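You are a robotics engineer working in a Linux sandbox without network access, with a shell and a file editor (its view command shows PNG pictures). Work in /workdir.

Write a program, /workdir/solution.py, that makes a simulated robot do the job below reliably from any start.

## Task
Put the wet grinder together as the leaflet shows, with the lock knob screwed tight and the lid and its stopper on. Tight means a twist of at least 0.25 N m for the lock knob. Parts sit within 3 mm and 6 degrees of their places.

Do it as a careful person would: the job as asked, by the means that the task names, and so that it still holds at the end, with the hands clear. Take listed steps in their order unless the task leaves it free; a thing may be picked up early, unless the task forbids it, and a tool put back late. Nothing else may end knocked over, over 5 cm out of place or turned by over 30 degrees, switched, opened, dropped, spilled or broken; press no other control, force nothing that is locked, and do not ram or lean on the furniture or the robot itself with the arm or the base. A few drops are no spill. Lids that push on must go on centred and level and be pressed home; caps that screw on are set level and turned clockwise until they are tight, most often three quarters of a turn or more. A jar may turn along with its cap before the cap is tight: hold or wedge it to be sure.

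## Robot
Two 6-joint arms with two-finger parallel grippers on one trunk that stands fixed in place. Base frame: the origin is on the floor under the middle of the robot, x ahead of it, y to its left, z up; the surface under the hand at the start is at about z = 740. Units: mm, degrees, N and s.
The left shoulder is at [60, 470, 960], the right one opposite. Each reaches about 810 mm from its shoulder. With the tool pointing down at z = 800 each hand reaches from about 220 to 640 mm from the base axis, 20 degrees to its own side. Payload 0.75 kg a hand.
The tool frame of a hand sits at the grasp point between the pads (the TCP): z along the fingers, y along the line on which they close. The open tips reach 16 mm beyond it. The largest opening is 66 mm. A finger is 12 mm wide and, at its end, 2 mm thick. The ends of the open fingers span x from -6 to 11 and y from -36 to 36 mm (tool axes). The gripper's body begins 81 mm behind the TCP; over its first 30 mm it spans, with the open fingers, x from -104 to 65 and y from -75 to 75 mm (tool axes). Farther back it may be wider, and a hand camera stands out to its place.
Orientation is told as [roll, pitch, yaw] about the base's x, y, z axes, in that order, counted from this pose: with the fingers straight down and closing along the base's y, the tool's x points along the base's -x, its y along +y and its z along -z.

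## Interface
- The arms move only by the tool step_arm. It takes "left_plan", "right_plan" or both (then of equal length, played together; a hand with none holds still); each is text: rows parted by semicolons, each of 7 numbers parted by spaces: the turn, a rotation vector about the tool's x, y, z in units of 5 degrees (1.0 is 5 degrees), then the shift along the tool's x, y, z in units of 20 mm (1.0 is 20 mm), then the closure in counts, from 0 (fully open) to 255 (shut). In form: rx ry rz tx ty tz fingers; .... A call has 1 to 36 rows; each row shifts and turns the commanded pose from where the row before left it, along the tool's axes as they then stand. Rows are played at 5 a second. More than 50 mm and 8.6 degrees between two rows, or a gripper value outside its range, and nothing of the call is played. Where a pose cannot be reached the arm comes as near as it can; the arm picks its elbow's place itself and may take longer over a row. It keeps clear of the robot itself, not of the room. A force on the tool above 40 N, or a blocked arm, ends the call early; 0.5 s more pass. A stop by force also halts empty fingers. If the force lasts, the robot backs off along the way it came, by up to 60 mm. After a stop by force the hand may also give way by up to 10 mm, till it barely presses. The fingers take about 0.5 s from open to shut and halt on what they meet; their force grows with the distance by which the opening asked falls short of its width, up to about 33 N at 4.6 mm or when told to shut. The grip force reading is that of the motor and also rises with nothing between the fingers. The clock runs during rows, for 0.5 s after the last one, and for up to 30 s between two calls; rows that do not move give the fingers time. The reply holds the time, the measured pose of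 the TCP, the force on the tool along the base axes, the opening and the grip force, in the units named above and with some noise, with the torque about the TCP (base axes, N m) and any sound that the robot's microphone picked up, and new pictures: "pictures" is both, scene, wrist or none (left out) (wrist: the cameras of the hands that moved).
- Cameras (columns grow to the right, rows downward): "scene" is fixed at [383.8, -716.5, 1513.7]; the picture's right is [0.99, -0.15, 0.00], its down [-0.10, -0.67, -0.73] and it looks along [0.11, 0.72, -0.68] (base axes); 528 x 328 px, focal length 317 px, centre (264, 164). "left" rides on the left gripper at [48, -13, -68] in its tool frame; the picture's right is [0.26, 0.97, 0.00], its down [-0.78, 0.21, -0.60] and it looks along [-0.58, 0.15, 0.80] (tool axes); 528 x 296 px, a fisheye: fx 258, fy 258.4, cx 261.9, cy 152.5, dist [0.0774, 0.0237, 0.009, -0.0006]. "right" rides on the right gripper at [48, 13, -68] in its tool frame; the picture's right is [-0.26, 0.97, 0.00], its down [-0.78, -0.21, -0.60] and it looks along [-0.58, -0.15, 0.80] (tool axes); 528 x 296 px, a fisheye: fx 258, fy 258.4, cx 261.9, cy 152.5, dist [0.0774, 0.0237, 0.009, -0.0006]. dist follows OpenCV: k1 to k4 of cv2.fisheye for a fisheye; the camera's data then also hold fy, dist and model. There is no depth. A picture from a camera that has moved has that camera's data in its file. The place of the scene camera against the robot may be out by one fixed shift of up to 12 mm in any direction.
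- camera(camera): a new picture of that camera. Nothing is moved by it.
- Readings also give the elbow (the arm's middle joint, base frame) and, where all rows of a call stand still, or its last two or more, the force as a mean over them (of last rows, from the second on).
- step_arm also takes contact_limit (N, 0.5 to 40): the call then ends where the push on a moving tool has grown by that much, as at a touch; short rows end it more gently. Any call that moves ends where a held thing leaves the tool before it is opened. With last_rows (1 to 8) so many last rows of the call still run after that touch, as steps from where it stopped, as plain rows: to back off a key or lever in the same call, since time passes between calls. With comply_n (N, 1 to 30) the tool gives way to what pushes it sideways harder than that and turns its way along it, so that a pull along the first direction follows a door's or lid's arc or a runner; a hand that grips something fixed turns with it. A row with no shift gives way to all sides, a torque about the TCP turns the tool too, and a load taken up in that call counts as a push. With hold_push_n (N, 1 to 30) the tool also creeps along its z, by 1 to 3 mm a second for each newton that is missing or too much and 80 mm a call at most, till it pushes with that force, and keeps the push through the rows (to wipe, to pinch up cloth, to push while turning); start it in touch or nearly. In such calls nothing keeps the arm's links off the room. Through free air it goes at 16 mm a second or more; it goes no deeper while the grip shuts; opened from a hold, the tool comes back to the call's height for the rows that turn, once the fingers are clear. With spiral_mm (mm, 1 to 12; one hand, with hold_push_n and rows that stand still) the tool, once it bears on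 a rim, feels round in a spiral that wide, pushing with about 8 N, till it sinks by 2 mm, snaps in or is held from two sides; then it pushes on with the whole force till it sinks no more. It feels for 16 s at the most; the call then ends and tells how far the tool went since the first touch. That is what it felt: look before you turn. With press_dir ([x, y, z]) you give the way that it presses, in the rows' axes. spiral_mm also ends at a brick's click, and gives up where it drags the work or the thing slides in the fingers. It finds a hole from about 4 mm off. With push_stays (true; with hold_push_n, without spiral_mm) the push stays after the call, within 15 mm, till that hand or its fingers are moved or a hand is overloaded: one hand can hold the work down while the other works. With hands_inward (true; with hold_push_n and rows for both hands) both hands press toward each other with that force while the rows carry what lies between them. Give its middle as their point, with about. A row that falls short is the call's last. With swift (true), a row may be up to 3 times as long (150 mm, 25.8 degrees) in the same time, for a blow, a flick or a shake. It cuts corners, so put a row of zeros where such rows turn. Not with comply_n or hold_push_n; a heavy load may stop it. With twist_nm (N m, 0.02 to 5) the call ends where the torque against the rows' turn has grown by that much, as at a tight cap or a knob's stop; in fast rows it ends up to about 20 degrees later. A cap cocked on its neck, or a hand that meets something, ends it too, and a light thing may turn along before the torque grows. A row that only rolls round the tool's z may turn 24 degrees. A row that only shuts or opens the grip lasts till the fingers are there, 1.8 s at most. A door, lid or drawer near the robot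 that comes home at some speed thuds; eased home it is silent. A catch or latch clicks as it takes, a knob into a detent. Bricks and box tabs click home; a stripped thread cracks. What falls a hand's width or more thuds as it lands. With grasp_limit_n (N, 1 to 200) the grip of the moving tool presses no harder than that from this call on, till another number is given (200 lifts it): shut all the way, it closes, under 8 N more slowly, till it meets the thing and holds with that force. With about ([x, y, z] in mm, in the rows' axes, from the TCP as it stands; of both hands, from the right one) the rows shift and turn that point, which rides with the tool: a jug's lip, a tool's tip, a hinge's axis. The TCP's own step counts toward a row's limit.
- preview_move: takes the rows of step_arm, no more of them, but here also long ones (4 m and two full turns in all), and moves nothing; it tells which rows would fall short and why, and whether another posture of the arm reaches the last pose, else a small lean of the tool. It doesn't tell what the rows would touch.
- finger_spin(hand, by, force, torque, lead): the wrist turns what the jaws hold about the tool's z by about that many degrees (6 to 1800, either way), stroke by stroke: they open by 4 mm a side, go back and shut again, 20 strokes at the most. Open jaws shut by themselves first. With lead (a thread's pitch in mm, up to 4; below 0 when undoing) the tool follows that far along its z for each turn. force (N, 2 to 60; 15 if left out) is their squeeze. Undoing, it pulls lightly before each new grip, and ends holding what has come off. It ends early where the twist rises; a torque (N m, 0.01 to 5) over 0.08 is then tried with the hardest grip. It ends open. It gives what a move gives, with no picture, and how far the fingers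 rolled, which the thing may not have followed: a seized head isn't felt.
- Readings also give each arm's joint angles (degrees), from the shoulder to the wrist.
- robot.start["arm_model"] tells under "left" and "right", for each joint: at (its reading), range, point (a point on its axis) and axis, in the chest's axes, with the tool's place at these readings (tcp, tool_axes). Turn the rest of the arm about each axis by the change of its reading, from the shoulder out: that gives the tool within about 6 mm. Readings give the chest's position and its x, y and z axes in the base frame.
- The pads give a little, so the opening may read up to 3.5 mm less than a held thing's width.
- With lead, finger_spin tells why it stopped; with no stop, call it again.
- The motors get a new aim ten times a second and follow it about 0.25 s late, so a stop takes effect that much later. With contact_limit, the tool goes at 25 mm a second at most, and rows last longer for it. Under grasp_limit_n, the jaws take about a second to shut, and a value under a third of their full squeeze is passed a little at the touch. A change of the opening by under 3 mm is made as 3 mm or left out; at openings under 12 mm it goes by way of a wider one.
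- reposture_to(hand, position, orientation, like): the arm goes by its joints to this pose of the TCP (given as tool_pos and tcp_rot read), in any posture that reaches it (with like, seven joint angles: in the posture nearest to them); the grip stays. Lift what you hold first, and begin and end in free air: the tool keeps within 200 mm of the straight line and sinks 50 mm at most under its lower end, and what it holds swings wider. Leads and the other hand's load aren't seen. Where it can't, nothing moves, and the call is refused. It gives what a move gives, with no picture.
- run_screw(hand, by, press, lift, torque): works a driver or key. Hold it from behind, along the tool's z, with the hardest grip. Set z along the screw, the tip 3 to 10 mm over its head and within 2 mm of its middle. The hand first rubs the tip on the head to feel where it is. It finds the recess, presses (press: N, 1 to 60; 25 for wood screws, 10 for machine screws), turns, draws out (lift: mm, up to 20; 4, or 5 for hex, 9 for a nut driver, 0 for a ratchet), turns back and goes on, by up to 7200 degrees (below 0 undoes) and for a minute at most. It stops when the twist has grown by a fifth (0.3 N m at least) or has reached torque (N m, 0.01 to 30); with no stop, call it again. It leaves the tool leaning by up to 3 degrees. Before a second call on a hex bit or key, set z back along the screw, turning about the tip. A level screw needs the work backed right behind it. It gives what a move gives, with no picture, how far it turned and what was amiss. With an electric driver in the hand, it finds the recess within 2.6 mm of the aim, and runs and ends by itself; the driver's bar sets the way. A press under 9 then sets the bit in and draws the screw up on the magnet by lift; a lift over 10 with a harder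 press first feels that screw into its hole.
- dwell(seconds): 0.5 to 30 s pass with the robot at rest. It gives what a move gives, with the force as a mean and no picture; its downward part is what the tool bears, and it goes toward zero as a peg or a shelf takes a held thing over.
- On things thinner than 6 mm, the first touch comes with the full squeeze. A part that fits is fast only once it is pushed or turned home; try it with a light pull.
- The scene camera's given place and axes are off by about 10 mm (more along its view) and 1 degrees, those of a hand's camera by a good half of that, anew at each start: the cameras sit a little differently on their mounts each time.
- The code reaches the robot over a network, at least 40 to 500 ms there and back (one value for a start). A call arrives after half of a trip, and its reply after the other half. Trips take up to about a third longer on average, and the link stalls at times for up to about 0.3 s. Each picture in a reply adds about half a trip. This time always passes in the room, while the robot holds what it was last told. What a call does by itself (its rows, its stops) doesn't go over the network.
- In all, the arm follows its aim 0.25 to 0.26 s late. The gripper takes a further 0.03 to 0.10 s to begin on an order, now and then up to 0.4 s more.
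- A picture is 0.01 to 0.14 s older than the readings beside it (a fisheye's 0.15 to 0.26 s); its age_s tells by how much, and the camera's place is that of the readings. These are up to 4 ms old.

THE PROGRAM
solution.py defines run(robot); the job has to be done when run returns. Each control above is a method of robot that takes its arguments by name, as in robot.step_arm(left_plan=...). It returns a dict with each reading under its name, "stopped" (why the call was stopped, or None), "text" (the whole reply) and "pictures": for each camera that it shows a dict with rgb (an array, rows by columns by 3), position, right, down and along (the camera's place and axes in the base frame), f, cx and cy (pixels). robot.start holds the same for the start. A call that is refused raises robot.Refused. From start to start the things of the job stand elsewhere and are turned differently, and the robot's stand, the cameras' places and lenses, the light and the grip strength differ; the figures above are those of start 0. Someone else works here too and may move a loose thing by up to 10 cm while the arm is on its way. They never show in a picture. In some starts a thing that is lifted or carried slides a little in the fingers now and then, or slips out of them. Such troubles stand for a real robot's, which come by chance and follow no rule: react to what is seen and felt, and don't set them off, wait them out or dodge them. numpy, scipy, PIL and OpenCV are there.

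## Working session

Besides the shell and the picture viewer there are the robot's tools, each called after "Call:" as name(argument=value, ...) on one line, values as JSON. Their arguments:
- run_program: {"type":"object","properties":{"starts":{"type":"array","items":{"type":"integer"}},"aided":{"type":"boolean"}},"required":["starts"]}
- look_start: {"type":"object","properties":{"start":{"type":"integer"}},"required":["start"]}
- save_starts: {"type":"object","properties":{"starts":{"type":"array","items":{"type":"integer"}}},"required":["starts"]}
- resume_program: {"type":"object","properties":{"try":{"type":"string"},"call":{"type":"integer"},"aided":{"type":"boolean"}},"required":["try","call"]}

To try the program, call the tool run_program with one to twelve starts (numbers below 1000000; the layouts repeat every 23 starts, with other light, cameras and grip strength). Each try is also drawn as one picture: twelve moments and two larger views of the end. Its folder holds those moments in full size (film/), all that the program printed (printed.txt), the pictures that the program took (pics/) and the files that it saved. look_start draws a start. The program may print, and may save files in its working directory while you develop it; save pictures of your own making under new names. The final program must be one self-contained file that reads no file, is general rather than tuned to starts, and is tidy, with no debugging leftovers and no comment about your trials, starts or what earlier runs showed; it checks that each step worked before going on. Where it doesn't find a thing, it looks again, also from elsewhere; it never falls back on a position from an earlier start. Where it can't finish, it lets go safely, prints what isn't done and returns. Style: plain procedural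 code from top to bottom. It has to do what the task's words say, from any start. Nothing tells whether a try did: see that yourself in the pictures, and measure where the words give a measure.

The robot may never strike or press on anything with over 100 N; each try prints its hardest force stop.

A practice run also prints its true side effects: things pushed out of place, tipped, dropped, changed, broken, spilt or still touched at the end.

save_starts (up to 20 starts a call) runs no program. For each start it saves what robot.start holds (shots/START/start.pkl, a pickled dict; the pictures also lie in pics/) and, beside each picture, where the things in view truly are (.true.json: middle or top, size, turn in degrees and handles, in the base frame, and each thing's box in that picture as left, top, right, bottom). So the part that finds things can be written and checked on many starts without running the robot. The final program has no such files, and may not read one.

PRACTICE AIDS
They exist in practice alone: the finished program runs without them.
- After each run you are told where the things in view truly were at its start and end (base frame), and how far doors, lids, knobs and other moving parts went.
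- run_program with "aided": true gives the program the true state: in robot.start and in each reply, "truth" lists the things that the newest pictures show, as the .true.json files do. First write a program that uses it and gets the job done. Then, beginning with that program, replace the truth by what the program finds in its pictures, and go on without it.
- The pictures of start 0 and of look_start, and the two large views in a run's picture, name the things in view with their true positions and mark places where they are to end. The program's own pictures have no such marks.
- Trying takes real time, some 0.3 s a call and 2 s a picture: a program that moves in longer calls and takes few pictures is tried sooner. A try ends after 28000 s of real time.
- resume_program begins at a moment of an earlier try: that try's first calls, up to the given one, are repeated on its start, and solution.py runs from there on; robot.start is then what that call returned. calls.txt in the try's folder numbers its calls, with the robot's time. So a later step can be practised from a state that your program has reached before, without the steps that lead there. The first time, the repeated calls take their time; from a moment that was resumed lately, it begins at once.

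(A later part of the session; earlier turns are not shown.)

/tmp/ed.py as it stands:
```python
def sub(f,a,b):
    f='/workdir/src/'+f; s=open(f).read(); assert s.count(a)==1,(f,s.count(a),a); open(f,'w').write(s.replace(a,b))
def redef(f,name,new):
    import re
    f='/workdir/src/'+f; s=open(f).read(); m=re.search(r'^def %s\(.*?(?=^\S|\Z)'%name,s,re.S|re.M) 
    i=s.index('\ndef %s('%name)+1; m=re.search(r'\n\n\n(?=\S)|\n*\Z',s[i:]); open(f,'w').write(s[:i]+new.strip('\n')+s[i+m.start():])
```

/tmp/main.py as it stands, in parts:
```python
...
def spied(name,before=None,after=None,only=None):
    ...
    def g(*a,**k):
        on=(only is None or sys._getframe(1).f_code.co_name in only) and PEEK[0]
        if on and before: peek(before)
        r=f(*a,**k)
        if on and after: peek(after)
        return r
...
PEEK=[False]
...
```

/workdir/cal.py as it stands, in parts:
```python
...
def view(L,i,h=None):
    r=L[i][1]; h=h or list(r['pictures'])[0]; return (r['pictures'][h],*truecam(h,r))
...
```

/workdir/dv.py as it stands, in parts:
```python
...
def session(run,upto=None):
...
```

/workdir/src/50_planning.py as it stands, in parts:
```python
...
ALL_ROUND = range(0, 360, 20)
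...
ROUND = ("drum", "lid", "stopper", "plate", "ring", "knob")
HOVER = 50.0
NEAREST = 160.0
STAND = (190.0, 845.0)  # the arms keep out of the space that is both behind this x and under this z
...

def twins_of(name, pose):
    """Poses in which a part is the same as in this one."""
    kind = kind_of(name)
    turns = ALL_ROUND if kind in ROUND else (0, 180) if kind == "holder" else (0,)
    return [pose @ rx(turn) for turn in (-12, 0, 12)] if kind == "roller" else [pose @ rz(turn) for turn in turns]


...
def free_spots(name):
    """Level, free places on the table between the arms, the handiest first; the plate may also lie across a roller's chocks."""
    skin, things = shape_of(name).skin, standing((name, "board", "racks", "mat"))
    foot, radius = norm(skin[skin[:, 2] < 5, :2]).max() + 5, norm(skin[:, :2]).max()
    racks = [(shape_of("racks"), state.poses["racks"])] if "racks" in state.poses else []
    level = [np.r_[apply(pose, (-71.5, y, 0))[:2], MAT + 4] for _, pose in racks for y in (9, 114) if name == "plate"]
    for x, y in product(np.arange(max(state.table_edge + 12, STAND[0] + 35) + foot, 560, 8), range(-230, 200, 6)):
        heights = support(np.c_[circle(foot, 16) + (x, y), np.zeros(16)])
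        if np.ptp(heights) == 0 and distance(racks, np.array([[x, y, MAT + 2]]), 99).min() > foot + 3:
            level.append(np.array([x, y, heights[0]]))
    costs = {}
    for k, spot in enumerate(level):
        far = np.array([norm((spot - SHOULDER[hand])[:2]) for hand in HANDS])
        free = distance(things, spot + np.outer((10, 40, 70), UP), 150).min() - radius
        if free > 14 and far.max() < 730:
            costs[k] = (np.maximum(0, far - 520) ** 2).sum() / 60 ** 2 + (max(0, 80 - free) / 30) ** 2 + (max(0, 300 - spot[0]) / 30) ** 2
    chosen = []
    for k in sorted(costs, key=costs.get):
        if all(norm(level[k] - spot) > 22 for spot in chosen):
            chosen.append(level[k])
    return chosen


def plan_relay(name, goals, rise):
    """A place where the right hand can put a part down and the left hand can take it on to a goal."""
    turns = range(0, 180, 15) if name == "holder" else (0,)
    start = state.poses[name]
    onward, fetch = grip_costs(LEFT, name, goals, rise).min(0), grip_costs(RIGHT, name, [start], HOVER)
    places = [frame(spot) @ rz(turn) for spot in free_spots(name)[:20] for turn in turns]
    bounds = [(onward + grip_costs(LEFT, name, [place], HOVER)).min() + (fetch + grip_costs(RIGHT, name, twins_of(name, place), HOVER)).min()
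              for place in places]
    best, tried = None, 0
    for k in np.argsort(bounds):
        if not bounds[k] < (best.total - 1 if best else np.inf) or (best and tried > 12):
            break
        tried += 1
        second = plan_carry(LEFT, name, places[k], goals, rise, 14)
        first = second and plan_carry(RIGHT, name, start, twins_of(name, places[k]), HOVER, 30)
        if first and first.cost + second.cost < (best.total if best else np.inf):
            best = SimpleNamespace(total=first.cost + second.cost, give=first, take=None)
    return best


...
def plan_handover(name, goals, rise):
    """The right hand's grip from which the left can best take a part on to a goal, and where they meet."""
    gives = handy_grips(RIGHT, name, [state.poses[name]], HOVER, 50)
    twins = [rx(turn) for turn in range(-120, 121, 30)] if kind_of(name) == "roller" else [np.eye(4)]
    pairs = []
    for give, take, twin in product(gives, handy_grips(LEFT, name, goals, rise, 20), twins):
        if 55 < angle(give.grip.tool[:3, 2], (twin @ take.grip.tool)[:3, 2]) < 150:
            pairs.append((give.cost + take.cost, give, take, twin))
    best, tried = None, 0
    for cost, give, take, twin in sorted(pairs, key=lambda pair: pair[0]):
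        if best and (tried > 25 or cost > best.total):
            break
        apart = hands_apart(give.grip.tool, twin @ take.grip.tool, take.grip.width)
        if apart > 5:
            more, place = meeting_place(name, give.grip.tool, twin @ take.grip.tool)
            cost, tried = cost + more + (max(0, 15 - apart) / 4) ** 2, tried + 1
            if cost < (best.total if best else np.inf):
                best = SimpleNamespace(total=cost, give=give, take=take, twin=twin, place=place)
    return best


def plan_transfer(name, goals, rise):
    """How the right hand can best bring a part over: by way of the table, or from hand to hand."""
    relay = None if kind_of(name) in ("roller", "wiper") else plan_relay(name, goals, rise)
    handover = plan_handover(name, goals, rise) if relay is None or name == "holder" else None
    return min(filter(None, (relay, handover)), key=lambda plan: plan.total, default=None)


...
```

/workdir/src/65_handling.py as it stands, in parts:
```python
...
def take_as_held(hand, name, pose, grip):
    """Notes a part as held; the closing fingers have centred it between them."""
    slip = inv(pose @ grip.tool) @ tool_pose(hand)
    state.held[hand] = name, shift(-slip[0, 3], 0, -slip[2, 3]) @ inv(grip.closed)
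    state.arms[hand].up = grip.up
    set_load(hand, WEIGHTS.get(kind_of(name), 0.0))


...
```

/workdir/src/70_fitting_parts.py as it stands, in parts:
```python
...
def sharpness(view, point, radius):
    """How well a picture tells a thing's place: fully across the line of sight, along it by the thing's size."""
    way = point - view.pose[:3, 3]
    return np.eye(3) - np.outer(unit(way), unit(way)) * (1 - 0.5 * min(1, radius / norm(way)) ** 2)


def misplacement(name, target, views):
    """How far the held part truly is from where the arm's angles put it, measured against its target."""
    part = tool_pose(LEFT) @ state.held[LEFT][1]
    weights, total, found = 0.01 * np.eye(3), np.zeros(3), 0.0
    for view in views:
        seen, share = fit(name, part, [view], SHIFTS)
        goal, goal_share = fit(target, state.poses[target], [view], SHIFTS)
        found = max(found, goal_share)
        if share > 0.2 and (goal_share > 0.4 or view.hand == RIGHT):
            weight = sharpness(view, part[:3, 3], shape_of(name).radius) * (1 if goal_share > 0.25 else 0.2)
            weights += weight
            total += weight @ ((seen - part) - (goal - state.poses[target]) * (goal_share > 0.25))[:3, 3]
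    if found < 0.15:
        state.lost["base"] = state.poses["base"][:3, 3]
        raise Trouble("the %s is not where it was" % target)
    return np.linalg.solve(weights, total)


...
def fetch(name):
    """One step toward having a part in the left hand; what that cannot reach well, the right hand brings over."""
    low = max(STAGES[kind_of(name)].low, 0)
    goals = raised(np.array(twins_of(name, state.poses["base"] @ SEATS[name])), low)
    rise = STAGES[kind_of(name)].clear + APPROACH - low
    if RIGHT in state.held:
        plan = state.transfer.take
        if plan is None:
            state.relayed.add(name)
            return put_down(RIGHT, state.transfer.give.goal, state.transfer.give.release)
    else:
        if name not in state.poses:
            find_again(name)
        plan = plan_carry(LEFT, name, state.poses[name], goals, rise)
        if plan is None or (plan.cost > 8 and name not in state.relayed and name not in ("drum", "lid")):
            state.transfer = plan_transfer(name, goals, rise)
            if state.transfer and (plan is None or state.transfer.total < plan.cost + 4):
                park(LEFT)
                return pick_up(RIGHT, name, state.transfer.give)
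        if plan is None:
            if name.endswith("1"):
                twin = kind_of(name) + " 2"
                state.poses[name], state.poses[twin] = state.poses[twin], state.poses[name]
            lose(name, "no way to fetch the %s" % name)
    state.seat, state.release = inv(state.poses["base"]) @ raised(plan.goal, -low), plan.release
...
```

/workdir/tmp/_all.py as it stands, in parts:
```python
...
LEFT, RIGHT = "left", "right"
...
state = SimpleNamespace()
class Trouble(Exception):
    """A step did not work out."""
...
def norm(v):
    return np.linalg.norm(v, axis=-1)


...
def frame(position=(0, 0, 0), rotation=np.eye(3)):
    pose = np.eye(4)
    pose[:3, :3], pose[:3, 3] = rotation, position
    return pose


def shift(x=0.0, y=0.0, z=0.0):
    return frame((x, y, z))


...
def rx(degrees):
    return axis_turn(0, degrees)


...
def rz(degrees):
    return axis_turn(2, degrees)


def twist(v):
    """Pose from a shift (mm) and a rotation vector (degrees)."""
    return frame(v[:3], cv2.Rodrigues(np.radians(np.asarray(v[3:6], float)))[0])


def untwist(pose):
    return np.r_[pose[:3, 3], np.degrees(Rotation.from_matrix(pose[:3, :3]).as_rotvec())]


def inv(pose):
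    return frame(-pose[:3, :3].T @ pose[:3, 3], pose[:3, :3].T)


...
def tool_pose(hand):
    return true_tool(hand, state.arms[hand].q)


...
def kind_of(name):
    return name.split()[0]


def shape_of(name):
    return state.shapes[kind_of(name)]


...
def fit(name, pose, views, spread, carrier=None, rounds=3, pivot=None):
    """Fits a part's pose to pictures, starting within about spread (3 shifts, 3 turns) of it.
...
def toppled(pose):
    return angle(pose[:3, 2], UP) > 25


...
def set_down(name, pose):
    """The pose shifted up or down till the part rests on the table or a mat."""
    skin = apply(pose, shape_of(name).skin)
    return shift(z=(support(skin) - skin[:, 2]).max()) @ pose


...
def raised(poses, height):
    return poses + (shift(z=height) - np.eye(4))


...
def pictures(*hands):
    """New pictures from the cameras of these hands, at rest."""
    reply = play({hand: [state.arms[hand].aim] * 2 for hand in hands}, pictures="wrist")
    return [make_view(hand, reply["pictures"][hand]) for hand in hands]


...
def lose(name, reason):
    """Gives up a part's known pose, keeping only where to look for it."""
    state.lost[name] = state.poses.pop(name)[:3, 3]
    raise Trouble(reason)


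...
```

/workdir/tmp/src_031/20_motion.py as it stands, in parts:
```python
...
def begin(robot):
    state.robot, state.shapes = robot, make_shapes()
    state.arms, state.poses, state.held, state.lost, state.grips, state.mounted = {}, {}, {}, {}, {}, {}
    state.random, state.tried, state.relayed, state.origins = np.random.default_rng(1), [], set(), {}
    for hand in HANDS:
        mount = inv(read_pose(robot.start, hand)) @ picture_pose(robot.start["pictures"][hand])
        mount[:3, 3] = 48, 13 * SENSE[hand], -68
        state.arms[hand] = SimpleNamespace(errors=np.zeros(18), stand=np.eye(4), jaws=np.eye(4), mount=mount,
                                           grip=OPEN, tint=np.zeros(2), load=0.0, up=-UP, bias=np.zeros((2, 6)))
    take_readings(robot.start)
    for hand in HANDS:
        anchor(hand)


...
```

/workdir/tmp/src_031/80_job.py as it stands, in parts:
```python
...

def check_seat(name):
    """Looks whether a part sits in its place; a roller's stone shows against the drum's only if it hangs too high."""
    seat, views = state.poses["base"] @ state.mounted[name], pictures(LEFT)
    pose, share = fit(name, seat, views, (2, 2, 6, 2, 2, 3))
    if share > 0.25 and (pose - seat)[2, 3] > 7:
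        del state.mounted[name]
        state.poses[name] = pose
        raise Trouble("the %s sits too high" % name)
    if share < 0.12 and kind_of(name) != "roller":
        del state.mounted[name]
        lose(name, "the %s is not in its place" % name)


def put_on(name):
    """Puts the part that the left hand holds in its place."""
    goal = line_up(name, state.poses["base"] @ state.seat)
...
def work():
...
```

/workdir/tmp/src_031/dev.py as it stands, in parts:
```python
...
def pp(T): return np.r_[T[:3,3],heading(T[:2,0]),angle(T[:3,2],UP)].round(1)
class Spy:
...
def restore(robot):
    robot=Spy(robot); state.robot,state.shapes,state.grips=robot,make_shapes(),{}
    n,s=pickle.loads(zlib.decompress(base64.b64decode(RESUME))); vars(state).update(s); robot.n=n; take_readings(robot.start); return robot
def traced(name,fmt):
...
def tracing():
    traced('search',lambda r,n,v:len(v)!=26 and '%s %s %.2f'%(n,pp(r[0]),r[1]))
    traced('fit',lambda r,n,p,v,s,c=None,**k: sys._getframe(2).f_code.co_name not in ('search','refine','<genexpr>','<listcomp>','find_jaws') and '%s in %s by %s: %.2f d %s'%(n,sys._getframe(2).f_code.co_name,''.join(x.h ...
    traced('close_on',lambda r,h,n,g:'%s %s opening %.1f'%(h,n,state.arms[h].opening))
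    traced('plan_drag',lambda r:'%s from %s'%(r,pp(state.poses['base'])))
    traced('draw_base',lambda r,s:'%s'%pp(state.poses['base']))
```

```bash
cd /workdir; cat > /tmp/e2.py <<'E'
exec(open('/tmp/ed.py').read())
redef('50_planning.py','twins_of','''
def twins_of(name, pose):
    """Poses in which a part is the same as in this one."""
    return [pose @ rz(turn) for turn in (ALL_ROUND if name in ROUND else (0, 180) if name == "holder" else (0,))]
''')
sub('50_planning.py','''    foot, radius = norm(skin[skin[:, 2] < 5, :2]).max() + 5, norm(skin[:, :2]).max()''','''    foot, radius = norm(skin[skin[:, 2] < skin[:, 2].min() + 3, :2]).max() + 5, norm(skin[:, :2]).max()''')
sub('50_planning.py','''    turns = range(0, 180, 15) if name == "holder" else (0,)
    start = state.poses[name]
''','''    start, turns = state.poses[name], (0,) if name in ROUND else range(0, 180 if name == "holder" else 360, 15)
''')
sub('50_planning.py','''    places = [frame(spot) @ rz(turn) for spot in free_spots(name)[:20] for turn in turns]''','''    places = [set_down(name, frame(spot)) @ rz(turn) for spot in free_spots(name)[:20] for turn in turns]''')
sub('50_planning.py','''[rx(turn) for turn in range(-120, 121, 30)]''','''[rx(FACET * k) for k in range(-5, 6)]''')
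sub('50_planning.py','''HOVER = 50.0\n''','''FACET = 22.5  # a stone rests on one of its flats, which lie this far apart\nHOVER = 50.0\n''')
sub('50_planning.py','''    relay = None if kind_of(name) in ("roller", "wiper") else plan_relay(name, goals, rise)''','''    awkward = kind_of(name) == "wiper" or (kind_of(name) == "roller" and toppled(state.poses[name]))
    relay = None if awkward else plan_relay(name, goals, rise)''')
sub('65_handling.py','''    slip = inv(pose @ grip.tool) @ tool_pose(hand)
    state.held[hand] = name, shift(-slip[0, 3], 0, -slip[2, 3]) @ inv(grip.closed)''','''    slip = untwist(inv(pose @ grip.tool) @ tool_pose(hand))
    state.held[hand] = name, inv(grip.closed @ twist(slip * (1, 0, 1, 0, 1, 0)))''')
sub('70_fitting_parts.py','''        found = max(found, goal_share)
        if share > 0.2 and (goal_share > 0.4 or view.hand == RIGHT):
            weight = sharpness(view, part[:3, 3], shape_of(name).radius) * (1 if goal_share > 0.25 else 0.2)
            weights += weight
            total += weight @ ((seen - part) - (goal - state.poses[target]) * (goal_share > 0.25))[:3, 3]''','''        found, moved = max(found, goal_share), (goal - state.poses[target])[:3, 3]
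        sure = goal_share > (0.25 if norm(moved) < 3.3 and view.hand == RIGHT else 0.4)
        if share > 0.2 and (sure or view.hand == RIGHT):
            weight = sharpness(view, part[:3, 3], shape_of(name).radius) * (1 if sure else 0.2)
            weights += weight
            total += weight @ ((seen - part)[:3, 3] - moved * sure)''')
sub('70_fitting_parts.py','''        if plan is None or (plan.cost > 8 and name not in state.relayed and name not in ("drum", "lid")):
            state.transfer = plan_transfer(name, goals, rise)
            if state.transfer and (plan is None or state.transfer.total < plan.cost + 4):''','''        cost = np.inf if plan is None or (kind_of(name) == "roller" and name not in state.relayed) else plan.cost
        if plan is None or (cost > 8 and name not in state.relayed and name not in ("drum", "lid")):
            state.transfer = plan_transfer(name, goals, rise)
            if state.transfer and state.transfer.total < cost + 4:''')
sub('70_fitting_parts.py','''    """One step toward having a part in the left hand; what that cannot reach well, the right hand brings over."""''','''    """One step toward having a part in the left hand; what that cannot reach well, the right hand brings over.

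    A roller is always stood on the table first: there it settles on a flat, so that it does not roll in the drum.
    """''')
E
python3 /tmp/e2.py; python3 - <<'E'
s=open('/tmp/t_plan.py').read()
s=s.replace("elif kind_of(n) in('roller','wiper'):","elif kind_of(n)=='roller':\n                q=plan_transfer(n,goals,rise); t=q and '%s%.0f%s'%('h' if q.take else '',q.total,'' if q.take else '@%d,%d'%tuple(q.give.goal[:2,3]))\n            elif kind_of(n)=='wiper':")
open('/tmp/t_plan.py','w').write(s)
E
export OMP_NUM_THREADS=1; (python3 /tmp/t_plan.py roller,holder 0 1 2 3 4 5 6 7 8 9 10 > tmp/p1.txt 2>&1 &); python3 /tmp/t_plan.py roller,holder 11 12 13 14 15 16 17 18 19 20 21 > tmp/p2.txt 2>&1; sleep 5; cat tmp/p1.txt tmp/p2.txt
```

```text
S 0 d 580->496   hol /5@283,-32  rol 3@298,-38  rol 2@274,-8 6s
S 1 d 593->499   hol /h5  rol 2@306,-44  rol 2@282,-14 6s
S 2 d 552->499   hol /h5  rol 2@295,-68  rol 2@255,-32 6s
S 3 d 563->498   hol /h7  rol 2@306,-8  rol 1@282,-14 6s
S 4 d 588->499   hol /h7  rol 2@306,-32  rol 1@282,-26 6s
S 5 d 583->493   hol /4@359,-2  rol 2@302,-2  rol 1@302,-8 6s
S 6 d 555->495   hol /h6  rol 4@263,-2  rol 2@263,-26 7s
S 7 d 574->499   hol /h5  rol 3@310,-68  rol 1@286,-68 6s
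S 8 d 588->498   hol /h15  rol 3@362,-44  rol 2@290,-8 6s
S 9 d 562->491   hol /h7  rol 3@302,-32  rol 1@278,-38 7s
S 10 d 563->491   hol /3@343,-32  rol 2@310,-44  rol 2@286,-20 7s
S 11 d 591->496   hol /2@311,-56  rol 2@310,-56  rol 2@286,-56 6s
S 12 d 590->495   hol /h7  rol 3@306,-92  rol 2@282,-74 5s
S 13 d 610->499   hol /3@299,-44  rol 3@306,-74  rol 2@282,-56 5s
S 14 d 540->492   hol /2@363,-26  rol 2@282,10  rol 2@338,-50 6s
S 15 d 569->491   hol /2@387,-8  rol 3@322,-14  rol 1@298,-8 6s
S 16 d 641->500   hol /4@291,-116  rol 3@282,-110  rol 3@282,-110 6s
S 17 d 577->491   hol /4@383,-8  rol 2@302,-80  rol 1@286,4 6s
S 18 d 669->491   hol /2@279,-50  rol 2@294,-86  rol 1@270,-80 7s
S 19 d 567->495   hol /h7  rol 2@310,-32  rol 2@278,-8 7s
S 20 d 605->492   hol /h7  rol 2@302,-32  rol 1@278,-26 6s
S 21 d 541->512   hol /h6  rol h4  rol 6@287,-194 7s
```

```bash
cd /workdir; cat > /tmp/t_seat2.py <<'E'
exec(open('/workdir/dv.py').read())
import re
R={}
for run in sys.argv[1:]:
    L,V=session(run,'none')
    for l in open(f'runs/{run}/printed.txt'):
        m=re.match(r'\s*\[(\d+)\] fit (.*) in check_seat',l)
        if not m: continue
        n,name=int(m[1]),m[2]; v=[v for v in V if v.n==n][0]; state.poses=dict(v.poses); seat0=state.poses[name]; o=''
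        for dz in (0,6,14):
            seat=shift(z=-dz)@seat0; t=0.5 if kind_of(name)=='wiper' else 1.5
            a=fit(name,seat,[v],(1.5,1.5,1.5,t/2,t/2,2)); b=fit(name,shift(z=5)@seat,[v],(2.5,2.5,6,t,t,2))
            o+=' %.2f/%.0f %+.2f/%.0f'%(a[1],(a[0]-seat)[2,3],b[1]-a[1],(b[0]-seat)[2,3])+' |'
        R.setdefault(kind_of(name),[]).append(o)
for k,v in R.items(): print(k); print('\n'.join(v))
E
export OMP_NUM_THREADS=1; python3 /tmp/t_seat2.py 031_start35 031_start37 031_start41 031_start42 | tr -d '+' | sed 's/0\./\./g'
```

```text
drum
 .53/0 .00/0 | .43/5 .06/6 | .19/-1 .35/14 |
 .56/0 -.00/0 | .41/5 .16/6 | .19/0 .36/14 |
 .63/1 -.03/1 | .51/4 .09/7 | .21/-0 .42/15 |
 .59/1 .01/1 | .58/7 -.01/7 | .22/0 .37/15 |
holder
 .46/1 .00/1 | .23/1 .23/7 | .14/1 .32/15 |
 .42/0 .00/1 | .40/5 .02/7 | .18/1 .24/15 |
 .42/1 .00/1 | .39/6 .02/7 | .17/1 .25/15 |
 .49/1 -.00/2 | .19/1 .29/8 | .12/1 .37/15 |
roller
 .08/0 .00/5 | .10/-0 -.02/9 | .14/-0 .01/0 |
 .11/0 .02/3 | .11/0 .01/8 | .10/-0 .01/14 |
 .20/0 -.00/1 | .17/1 .04/6 | .13/0 .08/13 |
 .17/-0 -.02/-5 | .16/-0 .01/-1 | .15/-0 .04/5 |
 .14/0 .02/1 | .12/-0 .04/6 | .12/-0 .01/9 |
 .16/0 -.01/12 | .18/0 .02/3 | .14/0 .05/9 |
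 .13/1 .02/3 | .10/0 .06/8 | .09/-0 .07/15 |
 .10/-0 .02/1 | .10/-0 .02/6 | .09/-0 .00/6 |
wiper
 .39/-0 .00/2 | .43/1 -.03/6 | .38/0 .02/13 |
 .48/-0 .00/-0 | .47/1 .02/6 | .34/0 .15/11 |
 .41/-0 .00/-1 | .42/1 .06/5 | .39/-0 .10/13 |
 .41/-0 .01/2 | .47/1 -.05/6 | .36/0 .14/13 |
 .43/-1 .01/-1 | .49/1 .03/5 | .41/0 .11/12 |
 .47/-1 -.00/-1 | .52/1 -.04/5 | .43/0 .11/13 |
 .41/-0 .00/-0 | .43/1 -.02/5 | .32/-0 .12/10 |
 .50/0 -.01/2 | .54/2 -.05/6 | .37/1 .22/12 |
 .47/-0 .00/0 | .51/1 -.04/5 | .36/1 .19/10 |
plate
 .54/1 .01/1 | .34/4 .20/7 | .17/-0 .37/15 |
 .46/1 .00/1 | .30/4 .16/7 | .10/0 .36/15 |
 .49/1 .01/1 | .35/4 .16/7 | .15/0 .35/15 |
 .57/1 -.01/2 | .45/6 .11/7 | .15/0 .42/15 |
ring
 .65/-0 .01/-0 | .38/1 .30/5 | .01/-0 .56/12 |
 .25/-0 .00/-0 | .15/1 .13/4 | .08/0 .13/11 |
 .33/-0 -.01/1 | .08/1 .25/6 | .03/-0 .22/13 |
 .71/0 .00/1 | .40/2 .32/7 | .02/0 .67/14 |
lid
 .80/1 -.00/1 | .73/6 .08/7 | .14/0 .66/15 |
 .78/0 .00/0 | .72/5 .05/6 | .12/1 .66/14 |
 .81/1 .01/1 | .76/6 .05/7 | .12/0 .70/15 |
 .66/5 .09/6 | .20/2 .55/12 | .05/-0 .70/20 |
stopper
 .61/-0 .02/-0 | .46/3 .16/6 | .20/-0 .41/13 |
 .55/0 .01/0 | .17/1 .39/6 | .21/1 .03/6 |
 .59/1 -.00/1 | .20/0 .39/7 | .24/1 -.01/4 |
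 .39/2 .12/6 | .16/0 .33/11 | .08/0 .09/6 |
```

```bash
cd /workdir; cat > /tmp/e3.py <<'E'
exec(open('/tmp/ed.py').read())
redef('80_job.py','check_seat','''
def check_seat(name):
    """Looks whether a part sits in its place; a roller's stone shows against the drum's only if it hangs too high."""
    seat, slotted = state.poses["base"] @ state.mounted[name], kind_of(name) in ("roller", "wiper")
    lean = 0.5 if slotted else 1.5
    pose, share = fit(name, raised(seat, 5), pictures(LEFT), (2.5, 2.5, 6, lean, lean, 2))
    if share > 0.25 and (pose - seat)[2, 3] > (7 if slotted else 3.5 + 0.7 * state.redone.count(name)):
        del state.mounted[name]
        state.poses[name] = pose
        state.redone.append(name)
        raise Trouble("the %s sits too high" % name)
    if share < 0.12 and kind_of(name) != "roller":
        del state.mounted[name]
        lose(name, "the %s is not in its place" % name)
''')
sub('20_motion.py','''    state.random, state.tried, state.relayed, state.origins = np.random.default_rng(1), [], set(), {}''','''    state.random, state.tried, state.redone, state.relayed, state.origins = np.random.default_rng(1), [], [], set(), {}''')
sub('dev.py','''vars(state).update(s);''','''state.redone=[]; vars(state).update(s);''')
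E
python3 /tmp/e3.py; cat /tmp/peek.py > /tmp/main.py; cat >> /tmp/main.py <<'E'
def peek_roller(tag):
    r=state.robot.camera(camera='right'); print('   PEEK',tag,[(t['centre'],t['yaw'],t['tilt']) for t in r['truth'] if t['name']=='stone roller'])
def run(robot):
    begin(Spy(robot)); tracing()
    if not robot.start.get('truth'): return work()
    spied('line_up',None,'lined'); spied('let_go','before','raised',('put_on',))
    f=globals()['put_on']; g=globals()['put_down']
    def put(name):
        PEEK[0]=kind_of(name) in('holder','roller','wiper')
        try: f(name)
        finally: PEEK[0]=False
    def down(h,place,o):
        n=state.held[h][0]; g(h,place,o)
        if kind_of(n)=='roller': peek_roller('%s at %s'%(n,pp(place@shift(-8))))
    globals()['put_on']=put; globals()['put_down']=down
    work()
E
python3 mk.py; rm -rf tmp/src_034; cp -r src tmp/src_034
```

```text
(no output)
```

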